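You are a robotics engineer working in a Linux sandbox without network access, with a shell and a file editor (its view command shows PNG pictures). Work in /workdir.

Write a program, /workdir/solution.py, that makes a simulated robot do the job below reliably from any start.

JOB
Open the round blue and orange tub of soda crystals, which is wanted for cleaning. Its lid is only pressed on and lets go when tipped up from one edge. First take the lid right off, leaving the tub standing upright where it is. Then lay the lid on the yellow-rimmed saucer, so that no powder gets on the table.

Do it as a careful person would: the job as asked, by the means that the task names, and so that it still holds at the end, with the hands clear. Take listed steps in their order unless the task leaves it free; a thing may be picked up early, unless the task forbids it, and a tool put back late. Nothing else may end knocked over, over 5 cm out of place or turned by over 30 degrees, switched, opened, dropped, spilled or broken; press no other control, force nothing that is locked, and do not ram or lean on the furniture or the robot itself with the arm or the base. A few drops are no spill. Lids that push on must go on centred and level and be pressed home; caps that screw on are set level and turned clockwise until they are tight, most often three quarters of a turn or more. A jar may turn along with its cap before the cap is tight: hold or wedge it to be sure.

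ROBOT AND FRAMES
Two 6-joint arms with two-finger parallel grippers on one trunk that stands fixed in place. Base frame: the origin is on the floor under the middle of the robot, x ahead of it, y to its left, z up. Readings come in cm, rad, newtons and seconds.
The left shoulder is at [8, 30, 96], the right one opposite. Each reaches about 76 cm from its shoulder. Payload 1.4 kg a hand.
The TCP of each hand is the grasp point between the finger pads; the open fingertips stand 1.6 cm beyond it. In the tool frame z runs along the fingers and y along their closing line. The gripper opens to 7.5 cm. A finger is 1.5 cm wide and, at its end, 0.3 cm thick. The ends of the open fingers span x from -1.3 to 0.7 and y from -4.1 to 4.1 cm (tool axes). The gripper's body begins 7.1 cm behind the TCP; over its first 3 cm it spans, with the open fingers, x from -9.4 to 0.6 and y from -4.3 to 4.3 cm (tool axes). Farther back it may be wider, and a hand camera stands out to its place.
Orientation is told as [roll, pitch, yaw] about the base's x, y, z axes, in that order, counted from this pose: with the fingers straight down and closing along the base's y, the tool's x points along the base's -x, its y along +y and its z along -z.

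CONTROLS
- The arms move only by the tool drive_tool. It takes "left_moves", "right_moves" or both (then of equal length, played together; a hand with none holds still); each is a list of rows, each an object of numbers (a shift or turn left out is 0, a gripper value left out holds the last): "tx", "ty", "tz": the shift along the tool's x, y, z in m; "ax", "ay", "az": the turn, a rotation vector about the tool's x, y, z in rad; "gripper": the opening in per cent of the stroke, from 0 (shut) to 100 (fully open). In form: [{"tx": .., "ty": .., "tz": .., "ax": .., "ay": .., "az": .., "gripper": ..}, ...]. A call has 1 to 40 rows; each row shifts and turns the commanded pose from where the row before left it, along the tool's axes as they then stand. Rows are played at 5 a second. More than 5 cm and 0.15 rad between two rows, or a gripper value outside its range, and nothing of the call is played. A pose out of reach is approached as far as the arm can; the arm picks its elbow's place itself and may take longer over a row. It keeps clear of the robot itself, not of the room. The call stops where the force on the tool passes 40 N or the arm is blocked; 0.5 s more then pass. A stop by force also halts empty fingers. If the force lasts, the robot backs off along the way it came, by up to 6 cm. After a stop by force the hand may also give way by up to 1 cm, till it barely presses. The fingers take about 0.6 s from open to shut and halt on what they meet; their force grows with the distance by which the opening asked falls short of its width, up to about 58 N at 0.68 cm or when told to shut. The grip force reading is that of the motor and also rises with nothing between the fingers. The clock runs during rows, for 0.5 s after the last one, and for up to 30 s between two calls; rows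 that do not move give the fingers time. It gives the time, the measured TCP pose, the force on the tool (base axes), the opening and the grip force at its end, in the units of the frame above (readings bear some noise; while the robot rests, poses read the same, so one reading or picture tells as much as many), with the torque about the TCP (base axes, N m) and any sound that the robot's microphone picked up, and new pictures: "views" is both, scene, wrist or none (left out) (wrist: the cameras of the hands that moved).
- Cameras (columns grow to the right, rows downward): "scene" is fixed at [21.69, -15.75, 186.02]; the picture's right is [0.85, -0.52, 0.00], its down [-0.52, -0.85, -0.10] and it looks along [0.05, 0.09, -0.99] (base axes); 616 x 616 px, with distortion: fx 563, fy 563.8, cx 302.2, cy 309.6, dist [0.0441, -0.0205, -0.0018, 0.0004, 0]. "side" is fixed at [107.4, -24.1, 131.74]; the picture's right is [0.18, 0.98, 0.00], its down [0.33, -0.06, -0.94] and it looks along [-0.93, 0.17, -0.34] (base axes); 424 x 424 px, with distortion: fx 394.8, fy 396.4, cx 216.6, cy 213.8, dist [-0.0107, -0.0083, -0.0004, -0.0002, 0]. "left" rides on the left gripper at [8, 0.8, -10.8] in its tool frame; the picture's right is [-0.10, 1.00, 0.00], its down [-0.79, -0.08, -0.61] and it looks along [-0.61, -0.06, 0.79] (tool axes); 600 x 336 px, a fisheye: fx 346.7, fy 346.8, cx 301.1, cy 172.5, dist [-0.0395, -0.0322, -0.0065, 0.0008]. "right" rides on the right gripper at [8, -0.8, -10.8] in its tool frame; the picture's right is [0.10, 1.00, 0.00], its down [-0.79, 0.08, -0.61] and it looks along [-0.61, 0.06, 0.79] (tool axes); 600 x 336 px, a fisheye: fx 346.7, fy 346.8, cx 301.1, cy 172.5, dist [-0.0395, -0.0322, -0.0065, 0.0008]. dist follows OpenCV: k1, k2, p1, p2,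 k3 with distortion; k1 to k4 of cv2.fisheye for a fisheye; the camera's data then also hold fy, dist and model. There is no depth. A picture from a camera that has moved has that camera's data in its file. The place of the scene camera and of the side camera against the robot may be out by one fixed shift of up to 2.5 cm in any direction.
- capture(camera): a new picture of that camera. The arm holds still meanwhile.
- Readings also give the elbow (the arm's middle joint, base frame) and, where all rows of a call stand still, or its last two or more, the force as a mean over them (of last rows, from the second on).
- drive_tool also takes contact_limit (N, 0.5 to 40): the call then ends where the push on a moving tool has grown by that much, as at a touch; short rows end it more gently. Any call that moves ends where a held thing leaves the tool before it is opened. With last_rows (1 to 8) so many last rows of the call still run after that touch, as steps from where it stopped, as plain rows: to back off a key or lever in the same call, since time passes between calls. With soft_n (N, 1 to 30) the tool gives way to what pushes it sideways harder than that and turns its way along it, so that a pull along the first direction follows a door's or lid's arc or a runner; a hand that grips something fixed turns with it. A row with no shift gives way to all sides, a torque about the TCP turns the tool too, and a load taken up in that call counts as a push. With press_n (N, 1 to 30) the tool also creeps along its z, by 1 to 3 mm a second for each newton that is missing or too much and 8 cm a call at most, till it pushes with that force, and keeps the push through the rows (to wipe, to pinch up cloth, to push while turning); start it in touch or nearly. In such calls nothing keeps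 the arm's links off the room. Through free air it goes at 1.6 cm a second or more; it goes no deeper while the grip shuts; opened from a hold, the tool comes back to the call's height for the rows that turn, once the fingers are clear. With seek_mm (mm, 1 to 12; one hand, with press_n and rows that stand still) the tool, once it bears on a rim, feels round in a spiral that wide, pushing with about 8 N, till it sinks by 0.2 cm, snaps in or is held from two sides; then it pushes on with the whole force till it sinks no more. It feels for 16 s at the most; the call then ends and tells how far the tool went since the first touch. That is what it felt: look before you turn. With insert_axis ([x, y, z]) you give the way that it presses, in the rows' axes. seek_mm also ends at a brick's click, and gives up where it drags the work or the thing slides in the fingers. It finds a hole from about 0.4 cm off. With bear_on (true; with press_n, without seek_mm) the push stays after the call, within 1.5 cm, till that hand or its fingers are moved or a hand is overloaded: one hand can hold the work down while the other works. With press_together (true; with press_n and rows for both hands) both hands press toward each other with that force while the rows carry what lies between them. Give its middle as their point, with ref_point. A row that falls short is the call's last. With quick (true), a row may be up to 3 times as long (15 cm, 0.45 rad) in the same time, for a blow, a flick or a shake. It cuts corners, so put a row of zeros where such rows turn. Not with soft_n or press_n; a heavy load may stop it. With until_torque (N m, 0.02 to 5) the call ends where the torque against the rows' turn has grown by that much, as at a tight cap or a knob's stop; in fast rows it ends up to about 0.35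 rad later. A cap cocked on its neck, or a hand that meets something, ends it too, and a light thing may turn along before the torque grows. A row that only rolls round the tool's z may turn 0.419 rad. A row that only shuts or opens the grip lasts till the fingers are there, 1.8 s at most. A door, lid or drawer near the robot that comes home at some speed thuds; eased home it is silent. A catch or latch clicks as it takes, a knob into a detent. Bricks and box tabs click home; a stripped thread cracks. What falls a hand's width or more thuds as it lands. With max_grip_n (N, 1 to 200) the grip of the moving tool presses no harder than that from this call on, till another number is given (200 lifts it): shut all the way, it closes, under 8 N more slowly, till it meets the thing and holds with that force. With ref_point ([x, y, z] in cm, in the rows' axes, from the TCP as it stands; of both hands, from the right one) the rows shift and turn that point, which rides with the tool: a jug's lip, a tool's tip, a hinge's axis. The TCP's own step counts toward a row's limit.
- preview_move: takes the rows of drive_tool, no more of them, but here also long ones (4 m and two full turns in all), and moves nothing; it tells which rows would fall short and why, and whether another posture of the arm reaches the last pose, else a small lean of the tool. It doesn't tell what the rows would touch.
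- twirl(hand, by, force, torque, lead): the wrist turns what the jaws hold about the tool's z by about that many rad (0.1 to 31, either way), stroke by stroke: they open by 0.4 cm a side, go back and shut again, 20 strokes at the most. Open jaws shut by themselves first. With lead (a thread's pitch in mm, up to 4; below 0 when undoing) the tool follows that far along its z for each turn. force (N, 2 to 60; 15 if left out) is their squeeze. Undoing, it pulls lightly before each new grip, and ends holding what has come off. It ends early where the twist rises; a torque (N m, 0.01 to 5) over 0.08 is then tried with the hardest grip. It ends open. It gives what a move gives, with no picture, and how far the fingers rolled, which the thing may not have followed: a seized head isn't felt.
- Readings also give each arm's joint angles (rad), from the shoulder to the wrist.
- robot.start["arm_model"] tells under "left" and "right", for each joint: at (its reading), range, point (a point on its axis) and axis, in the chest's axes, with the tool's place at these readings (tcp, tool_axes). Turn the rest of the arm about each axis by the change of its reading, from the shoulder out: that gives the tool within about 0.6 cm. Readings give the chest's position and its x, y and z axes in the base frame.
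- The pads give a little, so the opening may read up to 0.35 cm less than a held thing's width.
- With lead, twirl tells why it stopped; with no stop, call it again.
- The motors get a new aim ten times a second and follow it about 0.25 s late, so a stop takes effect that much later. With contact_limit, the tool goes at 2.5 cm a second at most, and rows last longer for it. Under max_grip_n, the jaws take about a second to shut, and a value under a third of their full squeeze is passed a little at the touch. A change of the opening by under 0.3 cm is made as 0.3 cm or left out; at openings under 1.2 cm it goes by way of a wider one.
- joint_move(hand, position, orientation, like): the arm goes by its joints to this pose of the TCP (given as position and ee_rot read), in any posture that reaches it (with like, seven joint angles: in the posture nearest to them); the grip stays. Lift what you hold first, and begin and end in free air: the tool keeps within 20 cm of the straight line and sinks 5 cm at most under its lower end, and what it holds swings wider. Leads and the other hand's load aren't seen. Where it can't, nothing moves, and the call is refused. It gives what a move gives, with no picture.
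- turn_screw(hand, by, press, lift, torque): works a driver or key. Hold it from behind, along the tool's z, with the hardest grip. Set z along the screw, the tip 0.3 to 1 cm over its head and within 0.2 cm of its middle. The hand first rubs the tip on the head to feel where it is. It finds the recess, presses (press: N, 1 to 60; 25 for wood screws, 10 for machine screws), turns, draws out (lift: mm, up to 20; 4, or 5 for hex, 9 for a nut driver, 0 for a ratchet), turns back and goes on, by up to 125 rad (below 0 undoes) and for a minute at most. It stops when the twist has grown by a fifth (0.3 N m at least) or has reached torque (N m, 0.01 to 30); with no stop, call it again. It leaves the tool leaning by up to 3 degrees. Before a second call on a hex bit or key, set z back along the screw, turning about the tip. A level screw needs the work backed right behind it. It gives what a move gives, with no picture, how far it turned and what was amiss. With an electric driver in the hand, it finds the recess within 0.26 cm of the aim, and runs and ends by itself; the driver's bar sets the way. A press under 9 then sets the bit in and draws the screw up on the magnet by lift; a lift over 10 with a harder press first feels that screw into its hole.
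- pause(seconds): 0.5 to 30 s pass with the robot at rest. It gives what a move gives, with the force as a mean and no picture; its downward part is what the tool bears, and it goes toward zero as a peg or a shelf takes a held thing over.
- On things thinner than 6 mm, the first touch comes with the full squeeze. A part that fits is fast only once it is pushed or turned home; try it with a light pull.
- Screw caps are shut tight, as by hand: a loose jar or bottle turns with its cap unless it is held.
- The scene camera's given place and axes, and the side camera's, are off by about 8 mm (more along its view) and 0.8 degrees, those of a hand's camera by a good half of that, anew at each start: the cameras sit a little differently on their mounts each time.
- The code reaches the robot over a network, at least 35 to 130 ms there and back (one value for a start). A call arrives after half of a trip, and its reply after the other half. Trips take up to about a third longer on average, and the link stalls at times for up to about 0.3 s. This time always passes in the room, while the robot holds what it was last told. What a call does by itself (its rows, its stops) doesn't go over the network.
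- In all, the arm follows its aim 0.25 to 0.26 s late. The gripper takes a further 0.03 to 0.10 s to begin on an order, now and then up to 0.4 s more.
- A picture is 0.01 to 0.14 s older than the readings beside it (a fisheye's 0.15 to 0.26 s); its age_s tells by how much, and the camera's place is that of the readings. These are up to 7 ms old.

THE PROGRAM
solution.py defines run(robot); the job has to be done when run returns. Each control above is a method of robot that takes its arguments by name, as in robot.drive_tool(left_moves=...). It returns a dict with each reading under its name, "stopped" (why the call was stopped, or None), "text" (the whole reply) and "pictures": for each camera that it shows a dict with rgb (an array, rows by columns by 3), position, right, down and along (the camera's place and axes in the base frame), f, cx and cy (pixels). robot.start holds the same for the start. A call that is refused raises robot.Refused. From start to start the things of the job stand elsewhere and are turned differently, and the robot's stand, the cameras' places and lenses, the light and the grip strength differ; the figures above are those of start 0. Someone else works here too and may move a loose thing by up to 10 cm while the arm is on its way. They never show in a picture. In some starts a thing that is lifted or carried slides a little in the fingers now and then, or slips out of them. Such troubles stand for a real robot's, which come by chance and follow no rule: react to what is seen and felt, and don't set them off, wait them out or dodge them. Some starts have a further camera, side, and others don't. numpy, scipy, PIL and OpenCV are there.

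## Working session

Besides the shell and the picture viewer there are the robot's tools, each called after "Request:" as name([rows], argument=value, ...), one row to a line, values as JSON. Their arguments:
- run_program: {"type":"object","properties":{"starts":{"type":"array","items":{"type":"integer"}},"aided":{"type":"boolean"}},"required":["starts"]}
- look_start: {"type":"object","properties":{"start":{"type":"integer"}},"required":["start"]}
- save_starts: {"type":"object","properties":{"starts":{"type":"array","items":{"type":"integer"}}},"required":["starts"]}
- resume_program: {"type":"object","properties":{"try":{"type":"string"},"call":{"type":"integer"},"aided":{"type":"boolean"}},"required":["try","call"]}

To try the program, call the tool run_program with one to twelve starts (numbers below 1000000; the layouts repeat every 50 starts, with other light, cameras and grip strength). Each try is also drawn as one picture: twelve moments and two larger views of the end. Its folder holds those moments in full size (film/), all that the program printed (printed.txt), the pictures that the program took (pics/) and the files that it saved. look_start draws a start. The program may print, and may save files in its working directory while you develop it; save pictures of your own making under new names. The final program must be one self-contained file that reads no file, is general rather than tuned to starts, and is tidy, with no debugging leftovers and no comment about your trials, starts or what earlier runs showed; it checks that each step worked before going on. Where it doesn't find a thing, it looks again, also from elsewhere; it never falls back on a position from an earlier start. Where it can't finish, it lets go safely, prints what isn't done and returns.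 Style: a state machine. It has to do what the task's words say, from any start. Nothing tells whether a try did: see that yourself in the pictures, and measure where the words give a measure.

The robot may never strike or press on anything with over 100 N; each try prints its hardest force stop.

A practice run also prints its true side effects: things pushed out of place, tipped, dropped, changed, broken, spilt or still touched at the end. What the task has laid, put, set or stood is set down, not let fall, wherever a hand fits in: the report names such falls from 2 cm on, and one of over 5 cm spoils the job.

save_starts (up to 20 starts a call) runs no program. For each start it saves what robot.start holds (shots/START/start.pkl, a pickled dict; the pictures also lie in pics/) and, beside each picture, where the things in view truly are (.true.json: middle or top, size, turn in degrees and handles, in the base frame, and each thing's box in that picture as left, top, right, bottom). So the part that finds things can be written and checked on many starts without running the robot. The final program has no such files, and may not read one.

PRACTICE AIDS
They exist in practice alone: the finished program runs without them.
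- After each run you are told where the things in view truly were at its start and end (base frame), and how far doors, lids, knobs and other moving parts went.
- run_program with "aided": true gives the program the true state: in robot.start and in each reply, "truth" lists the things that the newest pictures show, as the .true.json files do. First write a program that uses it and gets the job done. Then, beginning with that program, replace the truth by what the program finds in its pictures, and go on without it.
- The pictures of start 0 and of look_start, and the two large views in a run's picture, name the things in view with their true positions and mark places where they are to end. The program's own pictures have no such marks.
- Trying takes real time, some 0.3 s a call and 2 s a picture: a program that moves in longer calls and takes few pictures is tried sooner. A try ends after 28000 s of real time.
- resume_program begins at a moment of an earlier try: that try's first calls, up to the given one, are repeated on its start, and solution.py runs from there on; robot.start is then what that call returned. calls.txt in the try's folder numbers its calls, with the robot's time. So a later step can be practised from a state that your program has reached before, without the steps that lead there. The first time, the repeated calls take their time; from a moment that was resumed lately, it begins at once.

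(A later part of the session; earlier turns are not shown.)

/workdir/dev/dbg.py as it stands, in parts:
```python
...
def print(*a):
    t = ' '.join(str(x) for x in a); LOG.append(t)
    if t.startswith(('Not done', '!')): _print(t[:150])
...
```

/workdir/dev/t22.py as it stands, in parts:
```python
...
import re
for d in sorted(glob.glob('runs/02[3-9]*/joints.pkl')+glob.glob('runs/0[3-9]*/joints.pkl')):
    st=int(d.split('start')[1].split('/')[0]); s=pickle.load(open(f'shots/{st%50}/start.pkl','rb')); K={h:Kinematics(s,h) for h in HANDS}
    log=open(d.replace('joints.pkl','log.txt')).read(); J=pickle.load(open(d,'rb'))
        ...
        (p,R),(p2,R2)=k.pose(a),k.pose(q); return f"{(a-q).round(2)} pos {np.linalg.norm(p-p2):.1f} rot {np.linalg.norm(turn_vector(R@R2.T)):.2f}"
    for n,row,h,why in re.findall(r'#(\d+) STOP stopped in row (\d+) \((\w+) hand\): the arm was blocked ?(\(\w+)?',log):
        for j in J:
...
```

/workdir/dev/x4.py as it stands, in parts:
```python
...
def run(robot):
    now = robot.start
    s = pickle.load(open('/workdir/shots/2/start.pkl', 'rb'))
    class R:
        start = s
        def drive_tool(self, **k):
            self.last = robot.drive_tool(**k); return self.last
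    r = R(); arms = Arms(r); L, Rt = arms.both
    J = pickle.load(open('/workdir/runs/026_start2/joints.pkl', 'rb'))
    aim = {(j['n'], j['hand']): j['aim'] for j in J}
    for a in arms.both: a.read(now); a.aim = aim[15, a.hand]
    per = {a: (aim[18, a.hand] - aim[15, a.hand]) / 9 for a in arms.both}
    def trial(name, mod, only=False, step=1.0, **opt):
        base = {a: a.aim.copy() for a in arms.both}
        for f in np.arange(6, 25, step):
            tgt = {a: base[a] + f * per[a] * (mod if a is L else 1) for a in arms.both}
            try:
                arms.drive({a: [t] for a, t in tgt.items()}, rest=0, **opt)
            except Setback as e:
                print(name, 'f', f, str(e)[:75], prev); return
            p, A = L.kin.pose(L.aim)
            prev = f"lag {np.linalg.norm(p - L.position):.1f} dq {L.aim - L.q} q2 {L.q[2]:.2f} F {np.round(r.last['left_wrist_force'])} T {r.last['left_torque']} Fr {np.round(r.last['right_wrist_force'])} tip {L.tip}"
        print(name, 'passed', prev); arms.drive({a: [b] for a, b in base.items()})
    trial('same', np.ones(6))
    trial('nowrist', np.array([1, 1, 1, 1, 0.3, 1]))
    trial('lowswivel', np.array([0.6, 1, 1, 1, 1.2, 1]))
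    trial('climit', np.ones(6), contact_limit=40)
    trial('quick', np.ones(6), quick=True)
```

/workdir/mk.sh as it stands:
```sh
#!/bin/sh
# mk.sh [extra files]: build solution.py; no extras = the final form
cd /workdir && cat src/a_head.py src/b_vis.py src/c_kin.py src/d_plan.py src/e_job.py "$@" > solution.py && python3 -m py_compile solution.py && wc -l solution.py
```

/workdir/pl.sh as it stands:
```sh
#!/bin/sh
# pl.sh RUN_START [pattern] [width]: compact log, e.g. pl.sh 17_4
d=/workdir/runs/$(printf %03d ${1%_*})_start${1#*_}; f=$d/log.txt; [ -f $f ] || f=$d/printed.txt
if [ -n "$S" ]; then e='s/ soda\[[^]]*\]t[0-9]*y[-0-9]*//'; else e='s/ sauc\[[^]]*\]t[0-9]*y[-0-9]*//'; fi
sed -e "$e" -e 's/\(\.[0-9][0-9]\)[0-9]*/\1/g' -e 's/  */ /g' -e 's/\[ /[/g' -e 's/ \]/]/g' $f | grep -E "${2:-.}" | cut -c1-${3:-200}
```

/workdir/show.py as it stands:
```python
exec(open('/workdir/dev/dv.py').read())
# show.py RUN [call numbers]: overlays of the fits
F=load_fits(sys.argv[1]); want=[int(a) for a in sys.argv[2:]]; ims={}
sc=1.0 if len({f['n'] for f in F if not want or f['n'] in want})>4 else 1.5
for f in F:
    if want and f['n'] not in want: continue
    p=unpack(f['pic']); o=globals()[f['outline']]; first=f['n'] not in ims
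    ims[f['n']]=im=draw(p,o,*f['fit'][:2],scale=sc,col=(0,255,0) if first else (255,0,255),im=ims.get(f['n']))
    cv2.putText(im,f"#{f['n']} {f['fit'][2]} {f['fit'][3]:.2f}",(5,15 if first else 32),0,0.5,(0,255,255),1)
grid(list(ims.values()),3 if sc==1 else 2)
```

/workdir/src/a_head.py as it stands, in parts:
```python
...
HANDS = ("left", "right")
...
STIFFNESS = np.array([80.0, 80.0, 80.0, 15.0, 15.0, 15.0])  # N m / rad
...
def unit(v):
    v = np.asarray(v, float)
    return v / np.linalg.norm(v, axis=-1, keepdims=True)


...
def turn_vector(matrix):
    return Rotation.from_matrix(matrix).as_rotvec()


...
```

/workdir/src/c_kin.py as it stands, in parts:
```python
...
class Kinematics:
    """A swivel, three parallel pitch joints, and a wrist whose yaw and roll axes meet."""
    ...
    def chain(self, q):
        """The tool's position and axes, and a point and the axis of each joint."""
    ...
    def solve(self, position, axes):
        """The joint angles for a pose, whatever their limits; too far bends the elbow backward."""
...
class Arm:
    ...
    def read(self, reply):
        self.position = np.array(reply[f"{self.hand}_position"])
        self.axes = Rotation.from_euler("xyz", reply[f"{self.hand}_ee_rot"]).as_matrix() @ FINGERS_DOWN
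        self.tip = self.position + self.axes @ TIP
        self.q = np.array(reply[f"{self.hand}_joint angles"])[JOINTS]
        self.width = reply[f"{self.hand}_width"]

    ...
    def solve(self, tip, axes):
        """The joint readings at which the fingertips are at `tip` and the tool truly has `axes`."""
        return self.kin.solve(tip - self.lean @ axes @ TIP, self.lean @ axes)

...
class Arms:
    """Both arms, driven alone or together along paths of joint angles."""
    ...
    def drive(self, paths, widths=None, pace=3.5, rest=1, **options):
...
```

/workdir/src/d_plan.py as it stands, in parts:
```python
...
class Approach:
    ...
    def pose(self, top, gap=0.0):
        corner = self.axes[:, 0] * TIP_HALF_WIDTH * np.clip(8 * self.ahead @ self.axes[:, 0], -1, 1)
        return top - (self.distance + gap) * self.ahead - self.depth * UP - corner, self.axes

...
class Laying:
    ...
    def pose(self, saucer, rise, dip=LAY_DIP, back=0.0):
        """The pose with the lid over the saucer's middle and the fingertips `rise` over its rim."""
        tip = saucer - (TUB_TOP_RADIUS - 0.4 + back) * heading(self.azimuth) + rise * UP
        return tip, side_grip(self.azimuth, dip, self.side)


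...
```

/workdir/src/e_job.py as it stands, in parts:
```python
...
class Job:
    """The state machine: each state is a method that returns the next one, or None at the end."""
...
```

```bash
cd /workdir && cat > dev/t24.py <<'E'
exec(open('dev/dv.py').read())
import re
rows=[]
for d in sorted(glob.glob('runs/02[3-9]*/joints.pkl')+glob.glob('runs/0[3-9]*/joints.pkl')):
    st=int(d.split('start')[1].split('/')[0]); s=pickle.load(open(f'shots/{st%50}/start.pkl','rb')); K={h:Kinematics(s,h) for h in HANDS}
    log=open(d.replace('joints.pkl','log.txt')).read(); J=pickle.load(open(d,'rb'))
    stops={int(n):(h,why) for n,row,h,why in re.findall(r'#(\d+) STOP stopped in row (\d+) \((\w+) hand\): the arm was blocked ?(\(\w+)?',log)}
    for j in J:
        k=K[j['hand']]; bl=j['n'] in stops
        if bl and stops[j['n']][0]!=j['hand']: continue
        aim=j['path'][-1] if bl else j['aim']; q=j['q0'] if bl else j['q']
        (p,R),(p2,R2)=k.pose(aim),k.pose(q)
        lag=p-p2; L=np.linalg.norm(lag)
        if L<3 and not bl: continue
        pos,tool,pts,ax=k.chain(q); Jv=np.cross(ax,pos-pts).T; Jw=ax.T
        C=Jv@np.diag(1/STIFFNESS/100)@Jv.T; dd=lag/L
        J6=np.vstack([Jv,Jw]); dq6=np.linalg.solve(J6,np.r_[lag,turn_vector(R@R2.T)])
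        W=np.linalg.solve(J6.T,100*STIFFNESS*(aim-q))
        rad=unit(pos-k.point[1])
        f=dict(lag=L,Cinv=np.linalg.norm(np.linalg.solve(C,lag)),dCd=L/(dd@C@dd),W=np.linalg.norm(W[:3]),dq6=np.abs(dq6).max(),rad=lag@rad,z=(R2.T@lag)[2],rot=np.linalg.norm(turn_vector(R@R2.T)),q2=q[2],aim2=aim[2],cmax=np.linalg.eigvalsh(C)[-1],cmin=np.linalg.eigvalsh(C)[0]*100)
        rows.append((bl,f"{d[5:-11]} #{j['n']}",f))
ok=[r[2] for r in rows if not r[0]]
print('ok max',{k:round(max(f[k] for f in ok),2) for k in ok[0]})
for r in rows:
    if r[0]: print(r[1],{k:round(float(v),2) for k,v in r[2].items()})
print('ok with small q2')
for r in sorted([r for r in rows if not r[0] and r[2]['q2']<0.8],key=lambda r:-r[2]['lag'])[:12]: print(r[1],{k:round(float(v),2) for k,v in r[2].items()})
E
python3 dev/t24.py | sed "s/np.float64//g; s/'//g"; python3 show.py 26_2 10 12
```

```text
ok max {lag: (13.14), Cinv: (36.87), dCd: (22.78), W: (186.99), dq6: (0.29), rad: (2.0), z: (7.69), rot: (0.4), q2: (2.62), aim2: (2.6), cmax: (1.41), cmin: (21.56)}
024_start29 #84 {lag: 13.58, Cinv: 18.16, dCd: 14.95, W: 22.91, dq6: 0.19, rad: -1.93, z: 3.5, rot: 0.36, q2: 1.16, aim2: 1.2, cmax: 0.97, cmin: 7.26}
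024_start29 #127 {lag: 13.63, Cinv: 17.84, dCd: 15.04, W: 26.07, dq6: 0.19, rad: -1.65, z: 3.43, rot: 0.31, q2: 1.07, aim2: 1.12, cmax: 0.97, cmin: 7.36}
024_start29 #152 {lag: 10.64, Cinv: 12.95, dCd: 12.17, W: 19.04, dq6: 0.14, rad: -0.86, z: 3.49, rot: 0.2, q2: 0.95, aim2: 0.98, cmax: 0.97, cmin: 7.73}
025_start29 #34 {lag: 13.99, Cinv: 19.75, dCd: 19.68, W: 32.94, dq6: 0.18, rad: -2.0, z: 3.5, rot: 0.29, q2: 1.16, aim2: 1.15, cmax: 0.95, cmin: 7.78}
025_start29 #67 {lag: 12.05, Cinv: 19.68, dCd: 16.22, W: 25.88, dq6: 0.15, rad: -2.4, z: 8.3, rot: 0.28, q2: 0.82, aim2: 0.83, cmax: 1.01, cmin: 7.62}
025_start6 #20 {lag: 13.43, Cinv: 21.13, dCd: 20.33, W: 24.15, dq6: 0.22, rad: -2.84, z: 6.28, rot: 0.36, q2: 0.94, aim2: 0.97, cmax: 0.82, cmin: 17.2}
025_start6 #46 {lag: 13.09, Cinv: 23.65, dCd: 15.56, W: 50.74, dq6: 0.15, rad: -1.73, z: 6.82, rot: 0.28, q2: 0.89, aim2: 0.85, cmax: 1.21, cmin: 3.66}
025_start6 #99 {lag: 10.16, Cinv: 15.85, dCd: 15.37, W: 21.34, dq6: 0.16, rad: -1.7, z: 4.76, rot: 0.27, q2: 0.77, aim2: 0.78, cmax: 0.82, cmin: 17.77}
026_start2 #19 {lag: 8.9, Cinv: 64.83, dCd: 9.48, W: 15.71, dq6: 0.19, rad: -0.86, z: 3.09, rot: 0.19, q2: 0.49, aim2: 0.5, cmax: 1.4, cmin: 0.88}
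026_start2 #44 {lag: 9.08, Cinv: 48.59, dCd: 9.44, W: 28.59, dq6: 0.24, rad: -0.74, z: 3.14, rot: 0.19, q2: 0.45, aim2: 0.46, cmax: 1.39, cmin: 1.02}
026_start2 #92 {lag: 7.84, Cinv: 54.95, dCd: 8.37, W: 33.98, dq6: 0.08, rad: -0.38, z: 2.21, rot: 0.16, q2: 0.7, aim2: 0.69, cmax: 1.41, cmin: 0.54}
026_start21 #27 {lag: 11.85, Cinv: 48.67, dCd: 13.5, W: 52.52, dq6: 0.21, rad: -2.04, z: 5.23, rot: 0.27, q2: 0.68, aim2: 0.71, cmax: 1.29, cmin: 2.58}
026_start6 #24 {lag: 13.13, Cinv: 34.86, dCd: 15.81, W: 25.84, dq6: 0.17, rad: -2.16, z: 6.41, rot: 0.31, q2: 0.94, aim2: 0.92, cmax: 1.22, cmin: 3.51}
ok with small q2
025_start6 #19 {lag: 12.39, Cinv: 20.59, dCd: 15.19, W: 44.31, dq6: 0.2, rad: -2.11, z: 7.69, rot: 0.28, q2: 0.63, aim2: 0.61, cmax: 1.14, cmin: 5.51}
026_start6 #56 {lag: 10.27, Cinv: 16.39, dCd: 16.38, W: 101.61, dq6: 0.13, rad: -2.78, z: 6.05, rot: 0.27, q2: 0.51, aim2: 0.49, cmax: 0.74, cmin: 17.49}
026_start21 #26 {lag: 9.47, Cinv: 34.67, dCd: 10.75, W: 52.52, dq6: 0.15, rad: -1.52, z: 4.27, rot: 0.22, q2: 0.68, aim2: 0.71, cmax: 1.29, cmin: 2.58}
025_start6 #98 {lag: 8.96, Cinv: 11.45, dCd: 10.37, W: 50.8, dq6: 0.1, rad: -0.87, z: 4.93, rot: 0.19, q2: 0.71, aim2: 0.68, cmax: 1.24, cmin: 3.43}
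025_start6 #73 {lag: 8.81, Cinv: 10.74, dCd: 10.27, W: 45.83, dq6: 0.1, rad: -0.82, z: 4.89, rot: 0.18, q2: 0.78, aim2: 0.75, cmax: 1.23, cmin: 3.53}
026_start21 #60 {lag: 8.78, Cinv: 12.75, dCd: 9.96, W: 50.41, dq6: 0.1, rad: -0.88, z: 4.64, rot: 0.18, q2: 0.64, aim2: 0.62, cmax: 1.28, cmin: 2.84}
026_start6 #55 {lag: 8.57, Cinv: 13.7, dCd: 13.7, W: 36.71, dq6: 0.1, rad: -2.24, z: 5.13, rot: 0.22, q2: 0.48, aim2: 0.49, cmax: 0.74, cmin: 17.52}
025_start6 #18 {lag: 8.45, Cinv: 11.62, dCd: 10.3, W: 21.56, dq6: 0.1, rad: -1.22, z: 5.41, rot: 0.19, q2: 0.62, aim2: 0.62, cmax: 1.14, cmin: 5.52}
026_start21 #26 {lag: 7.62, Cinv: 10.87, dCd: 10.77, W: 29.32, dq6: 0.11, rad: -1.53, z: 3.87, rot: 0.2, q2: 0.66, aim2: 0.66, cmax: 0.89, cmin: 14.4}
026_start21 #60 {lag: 7.23, Cinv: 10.35, dCd: 10.34, W: 128.05, dq6: 0.1, rad: -1.23, z: 3.44, rot: 0.18, q2: 0.56, aim2: 0.52, cmax: 0.88, cmin: 14.65}
026_start21 #25 {lag: 7.2, Cinv: 16.4, dCd: 8.13, W: 10.03, dq6: 0.09, rad: -0.91, z: 3.48, rot: 0.16, q2: 0.71, aim2: 0.71, cmax: 1.29, cmin: 2.67}
026_start2 #43 {lag: 6.87, Cinv: 25.24, dCd: 7.01, W: 29.61, dq6: 0.15, rad: -0.43, z: 2.4, rot: 0.15, q2: 0.45, aim2: 0.46, cmax: 1.39, cmin: 1.02}
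```

View /workdir/runs/027_start2/film.png

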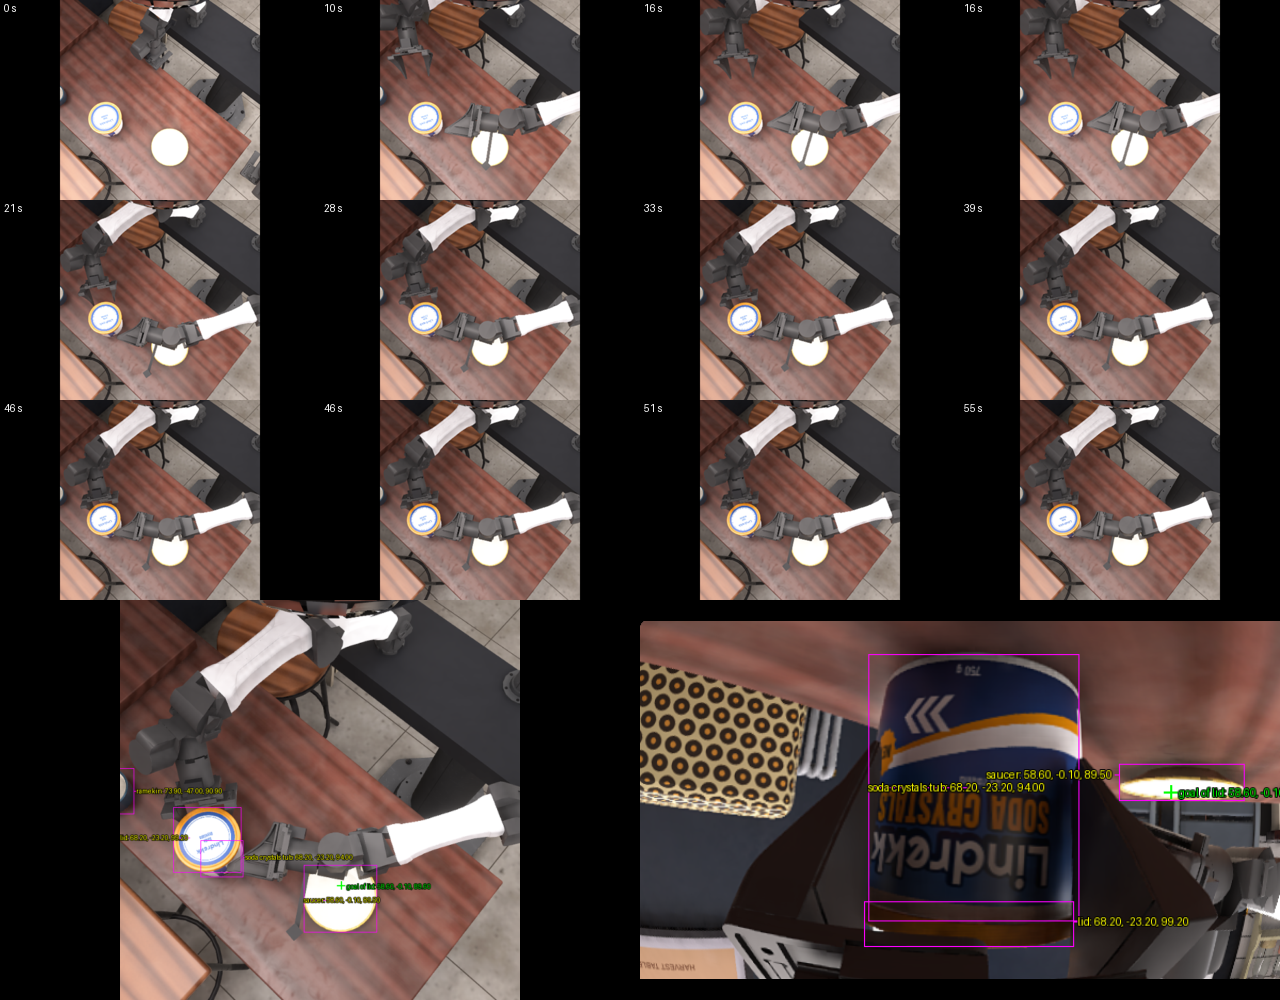

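```bash
cd /workdir && python3 - <<'E'
s=open('dev/x4.py').read()
i=s.index("    trial('same'")
s=s[:i]+'''    def t2(name, **opt):
        try: trial(name, np.ones(6), step=2.0, **opt)
        except robot.Refused as e: print(name, 'refused', str(e)[:200])
        print('   ', [l[:150] for l in r.last['text'].split('\\n')[:2]])
    t2('soft', soft_n=30)
    t2('torque', until_torque=5)
    t2('press', press_n=8)
    t2('together', press_n=8, press_together=True)
'''
s=s.replace("except Setback as e:\n                print(name, 'f', f, str(e)[:75], prev); return","except Setback as e:\n                print(name, 'f', f, str(e)[:75]); return")
s=s.replace("tip {L.tip}\"\n","tip {L.tip}\"\n            if f % 4 < 1: print('  ', f, prev)\n")
open('dev/x4.py','w').write(s)
E
cat src/a_head.py src/b_vis.py src/c_kin.py dev/x4.py > solution.py
```

```text
(no output)
```

Request:
resume_program(try="026_start2", call=15)

```text
start 2: the program ran to its end; ended at 43 s after 16 calls; force stops 0; side effects: tub with lid is still touched; tub with lid/cap is still touched; picture: runs/028_start2/film.png
truly, at the start (base frame, cm): soda crystals tub middle [67.5, -23.2, 94.0], turned -27.0 degrees; lid middle [67.5, -23.2, 99.2], turned -27.0 degrees; saucer middle [58.6, -0.1, 89.5], turned 140.0 degrees; round stool seat middle [14.0, -61.0, 64.3], turned to -0.0 degrees (shut -1350.0, open 4050.0)
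truly, at the end (base frame, cm): soda crystals tub middle [68.7, -23.5, 94.0], turned -27.0 degrees; lid middle [68.7, -23.5, 99.2], turned -27.0 degrees; saucer middle [58.6, -0.1, 89.5], turned 140.0 degrees; ramekin middle [73.9, -47.0, 90.9], turned -90.0 degrees
truly, parts that move: round stool seat turns from -1350 (shut) to 4050 (open) degrees: -0 at the start, -0 to -0 on the way, -0 at the end
   8.0 lag 6.0 dq [ 0.06  0.01  0.    0.01 -0.07  0.  ] q2 0.49 F [-8. 13.  1.] T [-0.05, -0.08, -0.1] Fr [ 1. -9.  4.] tip [ 67.2  -19.11  99.79]
soft f 12.0 stopped in row 1 (left hand): the arm was blocked (hand on something outsid
    ['time_s: 30.4', 'left_position: [67.01, -17.27, 99.97]']
   8.0 lag 5.8 dq [ 0.06 -0.02  0.03 -0.   -0.06  0.  ] q2 0.48 F [11.  0. -0.] T [0.1, 0.24, 0.05] Fr [ 8. -9.  4.] tip [ 67.34 -19.16 100.09]
torque f 10.0 stopped in row 1 (left hand): the arm was blocked (hand on something outsid
    ['time_s: 33.6', 'left_position: [67.02, -17.22, 99.88]']
   8.0 lag 5.6 dq [ 0.06 -0.1   0.19 -0.1  -0.07  0.01] q2 0.36 F [-20.  23.   4.] T [0.04, 0.2, 0.05] Fr [  9. -10.   6.] tip [ 67.64 -19.48  99.49]
   12.0 lag 8.4 dq [ 0.09 -0.13  0.24 -0.13 -0.1   0.01] q2 0.30 F [-5. 16.  2.] T [0.06, 0.21, 0.0] Fr [  5. -14.   6.] tip [ 67.49 -19.77  98.92]
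press f 14.0 stopped in row 1 (left hand): the arm was blocked (hand on something outsid
    ['time_s: 38.6', 'left_position: [67.35, -17.54, 99.85]']
   8.0 lag 5.5 dq [ 0.06 -0.03  0.05 -0.01 -0.06  0.  ] q2 0.37 F [0. 8. 0.] T [0.12, 0.14, -0.08] Fr [ 1. -9.  1.] tip [ 67.66 -19.55 100.17]
together f 12.0 stopped in row 1 (left hand): the arm was blocked (hand on something outsid
    ['time_s: 42.6', 'left_position: [67.26, -17.63, 101.33]']
```

```bash
cd /workdir
cat > dev/x3.py <<'E'
_st = Job.sight_tub
def sight_tub(s):
    v = _st(s); s.squeezes = [6, 9, 12, 15, 18, 22]; return v
Job.sight_tub = sight_tub
_un = Job.unclamp
def unclamp(s):
    v = _un(s); return None if s.lid_loose else v
Job.unclamp = unclamp
E
./mk.sh dev/dbg.py dev/x3.py
```

```text
1144 solution.py
```

Request:
run_program(starts=[1,5,9,13,15,20], aided=true)

```text
start 1: the program ran to its end; ended at 48 s after 38 calls; force stops 0; side effects: none; picture: runs/029_start1/film.png
truly, at the start (base frame, cm): soda crystals tub middle [47.8, -18.1, 94.0], turned 87.0 degrees; lid middle [47.8, -18.1, 99.2], turned 87.0 degrees; saucer middle [40.7, 16.2, 89.5], turned 47.0 degrees; ramekin middle [53.0, -42.0, 90.9], turned -90.0 degrees; monitor power button middle [40.8, -81.6, 103.6], slid to -0.0 (shut 0.0, open 0.2); round stool seat middle [9.0, -56.0, 64.3], turned to -0.0 degrees (shut -1350.0, open 4050.0)
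truly, at the end (base frame, cm): soda crystals tub middle [47.9, -18.4, 94.0], turned 86.0 degrees; lid middle [47.9, -18.3, 99.3], turned 84.0 degrees; saucer middle [40.7, 16.2, 89.5], turned 47.0 degrees; ramekin middle [53.0, -42.0, 90.9], turned -90.0 degrees
truly, parts that move: monitor power button slides from 0 (shut) to 2 (open) mm: -0 at the start, -0 to -0 on the way, -0 at the end; round stool seat turns from -1350 (shut) to 4050 (open) degrees: -0 at the start, -0 to -0 on the way, -0 at the end
! Q6+

start 5: the program ran to its end; ended at 115 s after 114 calls; force stops 0; side effects: none; picture: runs/029_start5/film.png
truly, at the start (base frame, cm): soda crystals tub middle [46.1, -21.7, 94.0], turned -121.0 degrees; lid middle [46.1, -21.7, 99.2], turned -121.0 degrees; saucer middle [53.1, 19.9, 89.5], turned 148.0 degrees; monitor power button middle [40.8, -76.6, 103.6], slid to -0.0 (shut 0.0, open 0.2); ramekin middle [57.7, -37.0, 90.9], turned -90.0 degrees; round stool seat middle [9.0, -51.0, 64.3], turned to -0.0 degrees (shut -1350.0, open 4050.0)
truly, at the end (base frame, cm): soda crystals tub middle [47.6, -22.9, 94.0], turned -130.0 degrees; lid middle [47.5, -22.9, 99.3], turned -128.0 degrees; saucer middle [53.1, 19.9, 89.5], turned 148.0 degrees; ramekin middle [57.7, -37.0, 90.9], turned -90.0 degrees
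truly, parts that move: monitor power button slides from 0 (shut) to 2 (open) mm: -0 at the start, -0 to -0 on the way, -0 at the end; round stool seat turns from -1350 (shut) to 4050 (open) degrees: -0 at the start, -0 to -0 on the way, -0 at the end
! Q6- Q9- Q12- Q15+

start 9: the program ran to its end; ended at 92 s after 81 calls; force stops 0; side effects: none; picture: runs/029_start9/film.png
truly, at the start (base frame, cm): soda crystals tub middle [53.3, -12.0, 94.0], turned 154.0 degrees; lid middle [53.3, -12.0, 99.2], turned 154.0 degrees; saucer middle [41.7, 7.6, 89.5], turned -49.0 degrees; monitor power button middle [40.8, -81.6, 103.6], slid to -0.0 (shut 0.0, open 0.2); ramekin middle [65.0, -45.7, 90.9], turned -90.0 degrees; round stool seat middle [9.0, -56.0, 64.3], turned to -0.0 degrees (shut -1350.0, open 4050.0)
truly, at the end (base frame, cm): soda crystals tub middle [53.5, -12.3, 94.0], turned 149.0 degrees; lid middle [53.5, -12.3, 99.3], turned 150.0 degrees; saucer middle [41.7, 7.6, 89.5], turned -49.0 degrees; ramekin middle [65.0, -45.7, 90.9], turned -90.0 degrees
truly, parts that move: monitor power button slides from 0 (shut) to 2 (open) mm: -0 at the start, -0 to -0 on the way, -0 at the end; round stool seat turns from -1350 (shut) to 4050 (open) degrees: -0 at the start, -0 to -0 on the way, -0 at the end
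! Q6- Q9- Q12+

start 13: the program ran to its end; ended at 95 s after 85 calls; force stops 0; side effects: none; picture: runs/029_start13/film.png
truly, at the start (base frame, cm): soda crystals tub middle [52.3, -12.6, 94.0], turned -46.0 degrees; lid middle [52.3, -12.6, 99.2], turned -46.0 degrees; saucer middle [49.4, 11.9, 89.5], turned -53.0 degrees; ramekin middle [61.9, -37.0, 90.9], turned -90.0 degrees; round stool seat middle [14.0, -51.0, 64.3], turned to -0.0 degrees (shut -1350.0, open 4050.0)
truly, at the end (base frame, cm): soda crystals tub middle [53.3, -12.9, 94.0], turned -51.0 degrees; lid middle [53.3, -12.9, 99.3], turned -52.0 degrees; saucer middle [49.4, 11.9, 89.5], turned -53.0 degrees; ramekin middle [61.9, -37.0, 90.9], turned -90.0 degrees
truly, parts that move: round stool seat turns from -1350 (shut) to 4050 (open) degrees: -0 at the start, -0 to -0 on the way, -0 at the end
! Q6- Q9- Q12+

start 15: the program ran to its end; ended at 42 s after 30 calls; force stops 0; side effects: none; picture: runs/029_start15/film.png
truly, at the start (base frame, cm): soda crystals tub middle [51.9, -14.4, 94.0], turned -44.0 degrees; lid middle [51.9, -14.4, 99.2], turned -44.0 degrees; saucer middle [50.5, 18.7, 89.5], turned -173.0 degrees; round stool seat middle [14.0, -56.0, 64.3], turned to -0.0 degrees (shut -1350.0, open 4050.0); ramekin middle [70.0, -33.5, 90.9], turned -90.0 degrees
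truly, at the end (base frame, cm): soda crystals tub middle [52.2, -14.6, 94.0], turned -46.0 degrees; lid middle [52.1, -14.5, 99.3], turned -46.0 degrees; saucer middle [50.5, 18.7, 89.5], turned -173.0 degrees; ramekin middle [70.0, -33.5, 90.9], turned -90.0 degrees
truly, parts that move: round stool seat turns from -1350 (shut) to 4050 (open) degrees: -0 at the start, -0 to -0 on the way, -0 at the end
! Q6+

start 20: the program ran to its end; ended at 122 s after 118 calls; force stops 0; side effects: none; picture: runs/029_start20/film.png
truly, at the start (base frame, cm): soda crystals tub middle [54.6, -16.8, 94.0], turned 36.0 degrees; lid middle [54.6, -16.8, 99.2], turned 36.0 degrees; saucer middle [59.3, 23.1, 89.5], turned -125.0 degrees; round stool seat middle [14.0, -51.0, 64.3], turned to -0.0 degrees (shut -1350.0, open 4050.0); ramekin middle [70.0, -31.4, 90.9], turned -90.0 degrees
truly, at the end (base frame, cm): soda crystals tub middle [55.9, -18.4, 94.0], turned 33.0 degrees; lid middle [55.9, -18.4, 99.3], turned 34.0 degrees; saucer middle [59.3, 23.1, 89.5], turned -125.0 degrees; ramekin middle [70.0, -31.4, 90.9], turned -90.0 degrees
truly, parts that move: round stool seat turns from -1350 (shut) to 4050 (open) degrees: -0 at the start, -0 to -0 on the way, -0 at the end
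! Q6- Q9- Q12- Q15+
```

```bash
cd /workdir && ./pl.sh 29_20 'SQUE|POP|PLAN|lid_gap| t[0-9]+ \| l[^|]*soda' 150 | sed -n 1,75p
```

```text
 PLAN [54.87 -18.78 100.16] [59.49 21.43 90.96] left in -95 hd -85 dip -5 s0.98 off[0. 0. 0.] | right in 75 hd 75 dip 36 s0.00 off[0. 0. 0.] [np.float
 PLAN [54.87 -18.78 100.16] [59.49 21.43 90.96] left in -95 hd -85 dip -5 s0.98 off[0.53 1.15 -1.34] | right in 75 hd 75 dip 36 s0.00 off[0.01 2.87 -0
 #11 t24 | l [56.45 -10.72 96.03] e[-0.12 0.11 -1.13] w1.32 F[2 0 -3] m0.34 soda[54.6,-16.8,94.0]t0y36 lid[54.6,-16.8,99.2]t0y36
 #13 t25 | l [56.5 -10.48 96.56] e[-0.03 -0.13 -0.51] w1.32 F[5 -2 -1] m0.34 soda[54.6,-16.8,94.0]t0y36 lid[54.6,-16.8,99.2]t0y36
 SQUEEZE 6 [(array([2., -9., -0.]), np.float64(0.02)), (array([1., 7., -2.]), np.float64(0.05))]
 #20 t32 | l [56.39 -12.23 96.75] e[2.13 2.6 0.46] w2.10 F[-2 9 0] m0.37 soda[54.8,-16.9,94.0]t0y35 lid[54.8,-16.9,99.2]t0y35
 lid_gap -2.22e-16
 #22 t34 | l [56.42 -12.25 96.6] e[2.16 2.58 0.01] w2.67 F[-1 8 0] m0.36 soda[54.8,-17.0,94.0]t0y35 lid[54.8,-17.0,99.2]t0y35
 lid_gap -2.22e-16
 #24 t36 | l [56.38 -12.3 96.32] e[2.13 2.52 -0.56] w3.24 F[0 8 -2] m0.36 soda[54.8,-17.0,94.0]t0y35 lid[54.8,-17.0,99.2]t0y35
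 lid_gap -2.22e-16
 #26 t38 | l [56.35 -12.33 96.03] e[2.1 2.49 -1.14] w3.92 F[2 6 -1] m0.36 soda[54.9,-17.0,94.0]t0y35 lid[54.9,-17.0,99.2]t0y35
 lid_gap -2.22e-16
 #28 t39 | l [56.33 -12.42 95.77] e[2.08 2.4 -1.69] w4.49 F[3 6 -3] m0.36 soda[54.9,-17.1,94.0]t0y35 lid[54.9,-17.1,99.2]t0y35
 lid_gap -2.22e-16
 #30 t40 | l [56.19 -12.56 94.8] e[1.91 2.28 -1.03] w1.30 F[-2 7 1] m0.37 soda[55.0,-17.1,94.0]t0y35 lid[55.0,-17.1,99.2]t0y35
 POPPED False 6
 #34 t45 | l [57.08 -10.59 96.48] e[-0.03 0.25 0.6] w1.27 F[-5 3 3] m0.34 soda[54.9,-17.1,94.0]t0y34 lid[54.9,-17.1,99.2]t0y34
 #36 t46 | l [56.83 -10.94 95.75] e[0.1 0.14 0.9] w1.27 F[0 0 2] m0.34 soda[54.9,-17.1,94.0]t0y34 lid[54.9,-17.1,99.2]t0y34
 #38 t47 | l [56.81 -10.82 95.93] e[0.07 0.04 -1.04] w1.27 F[0 0 0] m0.34 soda[54.9,-17.1,94.0]t0y34 lid[54.9,-17.1,99.2]t0y34
 #39 t48 | l [56.76 -10.9 96.31] e[-0.03 0.17 -1.28] w1.27 F[2 0 -2] m0.34 soda[54.9,-17.1,94.0]t0y34 lid[54.9,-17.1,99.2]t0y34
 #45 t54 | l [56.82 -11.77 96.28] e[0.1 0.01 1.17] w1.27 F[0 0 1] m0.36 soda[54.9,-17.1,94.0]t0y34 lid[54.9,-17.1,99.2]t0y34
 SQUEEZE 9 [(array([1., -11., -0.]), np.float64(0.04)), (array([1., 10., -3.]), np.float64(0.07))]
 #50 t59 | l [56.63 -12.8 96.39] e[3.21 3.46 0.2] w2.06 F[-1 10 -2] m0.37 soda[55.1,-17.4,94.0]t0y34 lid[55.1,-17.4,99.2]t0y34
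 lid_gap -2.22e-16
 #52 t61 | l [56.67 -12.8 96.58] e[3.26 3.46 0.08] w2.64 F[-1 11 -2] m0.37 soda[55.1,-17.4,94.0]t0y34 lid[55.1,-17.4,99.2]t0y34
 lid_gap -2.22e-16
 #54 t62 | l [56.66 -12.86 96.37] e[3.25 3.39 -0.42] w3.29 F[0 10 -2] m0.37 soda[55.2,-17.5,94.0]t0y34 lid[55.2,-17.5,99.2]t0y34
 lid_gap -2.22e-16
 #56 t64 | l [56.62 -12.92 96.08] e[3.21 3.33 -1.01] w3.84 F[1 10 -2] m0.37 soda[55.2,-17.5,94.0]t0y34 lid[55.2,-17.5,99.2]t0y34
 lid_gap -2.22e-16
 #58 t65 | l [56.54 -12.97 95.78] e[3.14 3.28 -1.59] w4.51 F[0 9 -2] m0.37 soda[55.2,-17.6,94.0]t0y34 lid[55.2,-17.6,99.2]t0y34
 lid_gap -2.22e-16
 #60 t67 | l [56.31 -13.14 94.37] e[2.88 3.13 -1.37] w1.32 F[-1 9 1] m0.37 soda[55.3,-17.6,94.0]t0y34 lid[55.3,-17.6,99.2]t0y34
 POPPED False 9
 #64 t72 | l [57.47 -11. 96.68] e[0.02 0.31 0.73] w1.30 F[-5 2 2] m0.34 soda[55.2,-17.6,94.0]t0y34 lid[55.2,-17.6,99.2]t0y34
 #66 t73 | l [56.98 -11.65 95.92] e[0.11 -0.01 1.12] w1.30 F[0 0 2] m0.35 soda[55.2,-17.6,94.0]t0y34 lid[55.2,-17.6,99.2]t0y34
 #68 t74 | l [57.08 -11.36 96.] e[0.04 -0.15 -0.8] w1.30 F[2 -1 -2] m0.35 soda[55.2,-17.6,94.0]t0y34 lid[55.2,-17.6,99.2]t0y34
 #74 t80 | l [57.18 -12.21 96.26] e[-0.01 -0.12 0.62] w1.30 F[1 0 1] m0.36 soda[55.2,-17.6,94.0]t0y34 lid[55.2,-17.6,99.2]t0y34
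 SQUEEZE 12 [(array([-0., -13., -0.]), np.float64(0.05)), (array([1., 13., -3.]), np.float64(0.1))]
 #80 t86 | l [56.88 -13.3 96.64] e[4.37 4.46 0.14] w2.08 F[-1 14 0] m0.38 soda[55.4,-17.8,94.0]t0y33 lid[55.4,-17.8,99.2]t0y33
 lid_gap -2.22e-16
 #82 t88 | l [56.9 -13.31 96.74] e[4.39 4.45 -0.06] w2.59 F[-1 14 0] m0.38 soda[55.4,-17.9,94.0]t0y34 lid[55.4,-17.9,99.2]t0y34
 lid_gap -2.22e-16
 #84 t89 | l [56.87 -13.36 96.41] e[4.36 4.4 -0.68] w3.23 F[0 12 -2] m0.38 soda[55.5,-17.9,94.0]t0y34 lid[55.5,-17.9,99.2]t0y34
 lid_gap -2.22e-16
 #86 t90 | l [56.82 -13.44 96.12] e[4.32 4.31 -1.25] w3.89 F[3 11 -3] m0.37 soda[55.5,-17.9,94.0]t0y34 lid[55.5,-17.9,99.2]t0y34
 lid_gap -2.22e-16
 #88 t92 | l [56.79 -13.46 95.85] e[4.29 4.29 -1.81] w4.42 F[3 12 -2] m0.38 soda[55.6,-18.0,94.0]t0y34 lid[55.6,-18.0,99.2]t0y34
 lid_gap -2.22e-16
 #90 t93 | l [56.61 -13.58 94.74] e[4.08 4.19 -1.3] w1.33 F[-3 15 1] m0.38 soda[55.6,-18.0,94.0]t0y34 lid[55.6,-18.0,99.2]t0y34
 POPPED False 12
 #94 t98 | l [57.61 -11.6 96.79] e[-0.16 0.15 0.81] w1.32 F[-4 3 2] m0.35 soda[55.6,-18.0,94.0]t0y34 lid[55.6,-18.0,99.2]t0y34
 #96 t100 | l [57.35 -11.87 95.79] e[0.05 -0.02 0.74] w1.32 F[-2 2 2] m0.35 soda[55.6,-18.0,94.0]t0y34 lid[55.6,-18.0,99.2]t0y34
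 #97 t100 | l [57.5 -11.74 95.6] e[-0.08 -0.03 -1.23] w1.32 F[2 0 -3] m0.35 soda[55.6,-18.0,94.0]t0y34 lid[55.6,-18.0,99.2]t0y34
 #98 t102 | l [57.4 -11.83 96.59] e[0.07 0.11 -1.05] w1.32 F[3 -1 -3] m0.35 soda[55.6,-18.0,94.0]t0y34 lid[55.6,-18.0,99.2]t0y34
 SQUEEZE 15 [(array([-1., -16., -0.]), np.float64(0.07)), (array([1., 15., -3.]), np.float64(0.12))]
 #110 t114 | l [57.2 -13.84 96.85] e[5.61 5.44 0.53] w2.08 F[-2 18 0] m0.38 soda[55.8,-18.3,94.0]t0y33 lid[55.8,-18.3,99.2]t0y33
 lid_gap -2.22e-16
 #112 t115 | l [57.22 -13.87 96.94] e[5.63 5.41 0.31] w2.67 F[-2 16 -1] m0.38 soda[55.9,-18.3,94.0]t0y33 lid[55.9,-18.3,99.4]t1y34
 lid_gap 0.23
 #114 t117 | l [57.27 -13.83 97.21] e[5.68 5.45 0.28] w3.24 F[0 17 0] m0.38 soda[55.9,-18.3,94.0]t0y33 lid[55.9,-18.3,99.6]t4y34
 lid_gap 0.67
 #116 t118 | l [57.2 -14.01 96.22] e[5.6 5.28 0.33] w1.33 F[-2 18 3] m0.38 soda[55.9,-18.4,94.0]t0y33 lid[55.9,-18.3,99.3]t0y34
 POPPED True 15
```

```bash
cd /workdir && cat > dev/x4.py <<'E'
import pickle
np.set_printoptions(precision=2, suppress=True, linewidth=200)
def run(robot):
    now = robot.start
    s = pickle.load(open('/workdir/shots/2/start.pkl', 'rb'))
    class R:
        start = s
        def drive_tool(self, **k):
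            self.last = robot.drive_tool(**k); return self.last
    r = R(); arms = Arms(r); L, Rt = arms.both
    J = pickle.load(open('/workdir/runs/026_start2/joints.pkl', 'rb'))
    aim = {(j['n'], j['hand']): j['aim'] for j in J}
    for a in arms.both: a.read(now); a.aim = aim[15, a.hand]
    per = {a: (aim[18, a.hand] - aim[15, a.hand]) / 9 for a in arms.both}
    D = []
    def meas(aim, q):
        pos, tool, pts, ax = L.kin.chain(q); Jv = np.cross(ax, pos - pts).T
        C = Jv @ np.diag(1 / STIFFNESS / 100) @ Jv.T; lag = L.kin.pose(aim)[0] - pos
        return f"{np.linalg.norm(lag):.1f}/{np.linalg.norm(np.linalg.solve(C, lag)):.0f}"
    def trial(name, mod, add=0):
        base = {a: a.aim.copy() for a in arms.both}; o = []
        for f in np.r_[3, 6, np.arange(7, 20, 1.0)]:
            tgt = {a: base[a] + f * (per[a] * mod + add if a is L else per[a]) for a in arms.both}
            q = L.q
            try:
                arms.drive({a: [t] for a, t in tgt.items()}, rest=0)
            except Setback as e:
                D.append((1, tgt[L], q)); print(name, *o, 'BLOCK', f, meas(tgt[L], q), 'q2', q[2].round(2)); return
            D.append((0, L.aim, L.q)); o.append(meas(L.aim, L.q))
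        print(name, *o, 'passed'); arms.drive({a: [b] for a, b in base.items()})
    trial('same', np.ones(6))
    trial('nowrist', np.array([1, 1, 1, 1, 0.3, 1]))
    trial('lowswivel', np.array([0.6, 1, 1, 1, 1.2, 1]))
    trial('out', np.ones(6), np.array([0, 0.001, -0.002, 0.001, 0, 0]))
    trial('in', np.ones(6), -np.array([0, 0.001, -0.002, 0.001, 0, 0]))
    trial('zerowrist', np.array([1, 1, 1, 1, 0, 1]))
    trial('up', np.ones(6), np.array([0, -0.003, 0, 0, 0, 0]))
    pickle.dump(D, open('D.pkl', 'wb'))
E
cat src/a_head.py src/b_vis.py src/c_kin.py dev/x4.py > solution.py
```

```text
(no output)
```

Request:
resume_program(try="026_start2", call=15)

```text
start 2: the program ran to its end; ended at 63 s after 41 calls; force stops 0; side effects: tub with lid is still touched; tub with lid/cap is still touched; picture: runs/030_start2/film.png
truly, at the start (base frame, cm): soda crystals tub middle [67.5, -23.2, 94.0], turned -27.0 degrees; lid middle [67.5, -23.2, 99.2], turned -27.0 degrees; saucer middle [58.6, -0.1, 89.5], turned 140.0 degrees; round stool seat middle [14.0, -61.0, 64.3], turned to -0.0 degrees (shut -1350.0, open 4050.0)
truly, at the end (base frame, cm): soda crystals tub middle [68.2, -23.0, 94.0], turned -25.0 degrees; lid middle [68.2, -23.0, 99.2], turned -25.0 degrees; saucer middle [58.6, -0.1, 89.5], turned 140.0 degrees; ramekin middle [73.9, -47.0, 90.9], turned -90.0 degrees
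truly, parts that move: round stool seat turns from -1350 (shut) to 4050 (open) degrees: -0 at the start, -0 to -0 on the way, -0 at the end
same 2.5/3 4.6/17 5.2/21 5.9/29 6.7/35 BLOCK 10.0 7.4/43 q2 0.5
nowrist 1.9/5 3.8/11 4.3/13 5.1/19 5.7/24 6.2/25 BLOCK 11.0 6.9/32 q2 0.52
lowswivel 1.5/9 3.2/23 3.6/36 4.2/40 4.5/40 5.1/55 BLOCK 11.0 5.6/65 q2 0.52
out 2.3/10 4.2/22 5.0/28 5.7/36 6.3/40 7.1/55 7.7/55 BLOCK 12.0 8.5/70 q2 0.55
in 2.1/23 4.1/42 4.9/56 5.6/70 BLOCK 9.0 6.4/87 q2 0.57
zerowrist 1.9/11 3.5/29 4.1/39 4.8/61 5.4/66 BLOCK 10.0 6.0/78 q2 0.61
up 2.2/32 BLOCK 6.0 4.6/78 q2 0.62
```

```bash
cd /workdir && python3 - <<'E'
s=open('dev/x4.py').read()
i=s.index("    def trial(")
s=s[:i]+'''    def trial(name, fs, mod=1, add=0, rest=0, full=False):
        base = {a: a.aim.copy() for a in arms.both}; o = []
        for f in fs:
            tgt = {a: base[a] + f * (per[a] * mod + add if a is L else per[a]) for a in arms.both}
            q = L.q; t0 = r.last['time_s'] if hasattr(r, 'last') else 0
            try:
                arms.drive({a: [t] for a, t in tgt.items()}, rest=rest, pace=4.9)
            except Setback as e:
                print(name, *o, 'BLOCK', f, meas(tgt[L], q), str(e)[:18], round(r.last['time_s'] - t0, 2))
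                if full: print(r.last['text'][-500:])
                return
            o.append(meas(L.aim, L.q) + str(np.round(r.last['left_wrist_force']).astype(int)).replace('  ', ' '))
        print(name, *o, 'passed'); arms.drive({a: [b] for a, b in base.items()})
    trial('hold', [4, 8, 8, 8, 8.2, 8, 8.2, 8.4, 8.6, 8.8, 9, 9.2, 9.4, 9.6, 9.8, 10, 10.3, 10.6, 11, 11.5, 12], rest=3, full=True)
    trial('big', [4, 8, 12, 15])
    trial('big2', [5, 10, 15])
    trial('big3', [2, 7, 13, 13, 13])
'''
open('dev/x4.py','w').write(s)
E
cat src/a_head.py src/b_vis.py src/c_kin.py dev/x4.py > solution.py; python3 - <<'E'
import pickle,numpy as np
np.set_printoptions(precision=3,suppress=True,linewidth=150)
D=pickle.load(open('/workdir/runs/030_start2/D.pkl','rb'))
for a,b in zip(D,D[1:]):
    if b[0]: print('ok',a[1]-a[2],'block',b[1]-b[2],b[1][2].round(2))
E
```

```text
ok [ 0.068  0.013 -0.003  0.015 -0.079  0.005] block [ 0.076  0.014 -0.003  0.015 -0.087  0.006] 0.5
ok [ 0.07   0.007 -0.01   0.005 -0.051  0.001] block [ 0.078  0.008 -0.01   0.005 -0.054  0.002] 0.51
ok [ 0.049 -0.01   0.02  -0.004 -0.077  0.001] block [ 0.054 -0.009  0.02  -0.004 -0.087  0.002] 0.54
ok [ 0.081  0.018 -0.04   0.038 -0.089  0.009] block [ 0.089  0.019 -0.042  0.039 -0.097  0.009] 0.51
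ok [ 0.058 -0.011  0.017  0.005 -0.064  0.003] block [ 0.066 -0.012  0.019  0.004 -0.073  0.003] 0.59
ok [ 0.054 -0.009 -0.008 -0.014 -0.061  0.001] block [ 0.063 -0.009 -0.008 -0.014 -0.061  0.001] 0.61
ok [ 0.022 -0.01   0.009 -0.001 -0.023  0.001] block [ 0.047 -0.019  0.009 -0.001 -0.049  0.002] 0.63
```

Request:
resume_program(try="026_start2", call=15)

```text
start 2: the program ran to its end; ended at 59 s after 26 calls; force stops 0; side effects: tub with lid is still touched; tub with lid/cap is still touched; picture: runs/031_start2/film.png
truly, at the start (base frame, cm): soda crystals tub middle [67.5, -23.2, 94.0], turned -27.0 degrees; lid middle [67.5, -23.2, 99.2], turned -27.0 degrees; saucer middle [58.6, -0.1, 89.5], turned 140.0 degrees; round stool seat middle [14.0, -61.0, 64.3], turned to -0.0 degrees (shut -1350.0, open 4050.0)
truly, at the end (base frame, cm): soda crystals tub middle [68.3, -23.3, 94.0], turned -23.0 degrees; lid middle [68.3, -23.3, 99.2], turned -23.0 degrees; saucer middle [58.6, -0.1, 89.5], turned 140.0 degrees; ramekin middle [73.9, -47.0, 90.9], turned -90.0 degrees
truly, parts that move: round stool seat turns from -1350 (shut) to 4050 (open) degrees: -0 at the start, -0 to -0 on the way, -0 at the end
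hold 3.2/8[-4 7 0] 6.0/31[-2 9 1] 5.9/31[-2 9 0] 5.9/31[-1 9 0] 6.1/35[-5 12 1] 5.9/39[10 1 0] 6.1/40[9 2 0] 6.3/39[10 3 0] 6.4/37[5 5 0] 6.5/38[-2 11 1] 6.7/40[-1 9 1] 6.9/43[-1 10 1] 6.9/47[1 8 1] 7.0/50[0 8 2] 7.2/51[-4 12 1] BLOCK 10 7.4/53 stopped in row 4 ( 1.9
h: 7.51
right_grip_force: 0.0
right_joint angles: [-0.101, 1.0, 0.0, 0.572, 0.993, 0.834, -0.831]
right_elbow: [30.1, -32.49, 110.29]
left joints allow a turn about the tool's z of: [0.698, -0.349]
right joints allow a turn about the tool's z of: [0.175, -1.222]
chest position: [-0.0, -0.01, 96.0]
chest axes: [[1.0, 0.0, 0.0], [0.0, 1.0, 0.0], [0.0, 0.0, 1.0]]
stops so far: 1
stopped in row 4 (left hand): the arm was blocked (hand on something outside); the commanded pose is now the measured one
big 2.9/14[13 -4 -2] 5.7/36[5 5 1] 8.5/66[17 1 -1] BLOCK 15 10.8/108 stopped in row 1 ( 1.3
big2 3.7/20[11 -1 0] 7.0/40[15 -2 -1] BLOCK 15 10.9/113 stopped in row 1 ( 1.2
big3 1.5/13[0 3 1] 4.9/39[ 9 2 -1] BLOCK 13 9.5/122 stopped in row 1 ( 1.4
```

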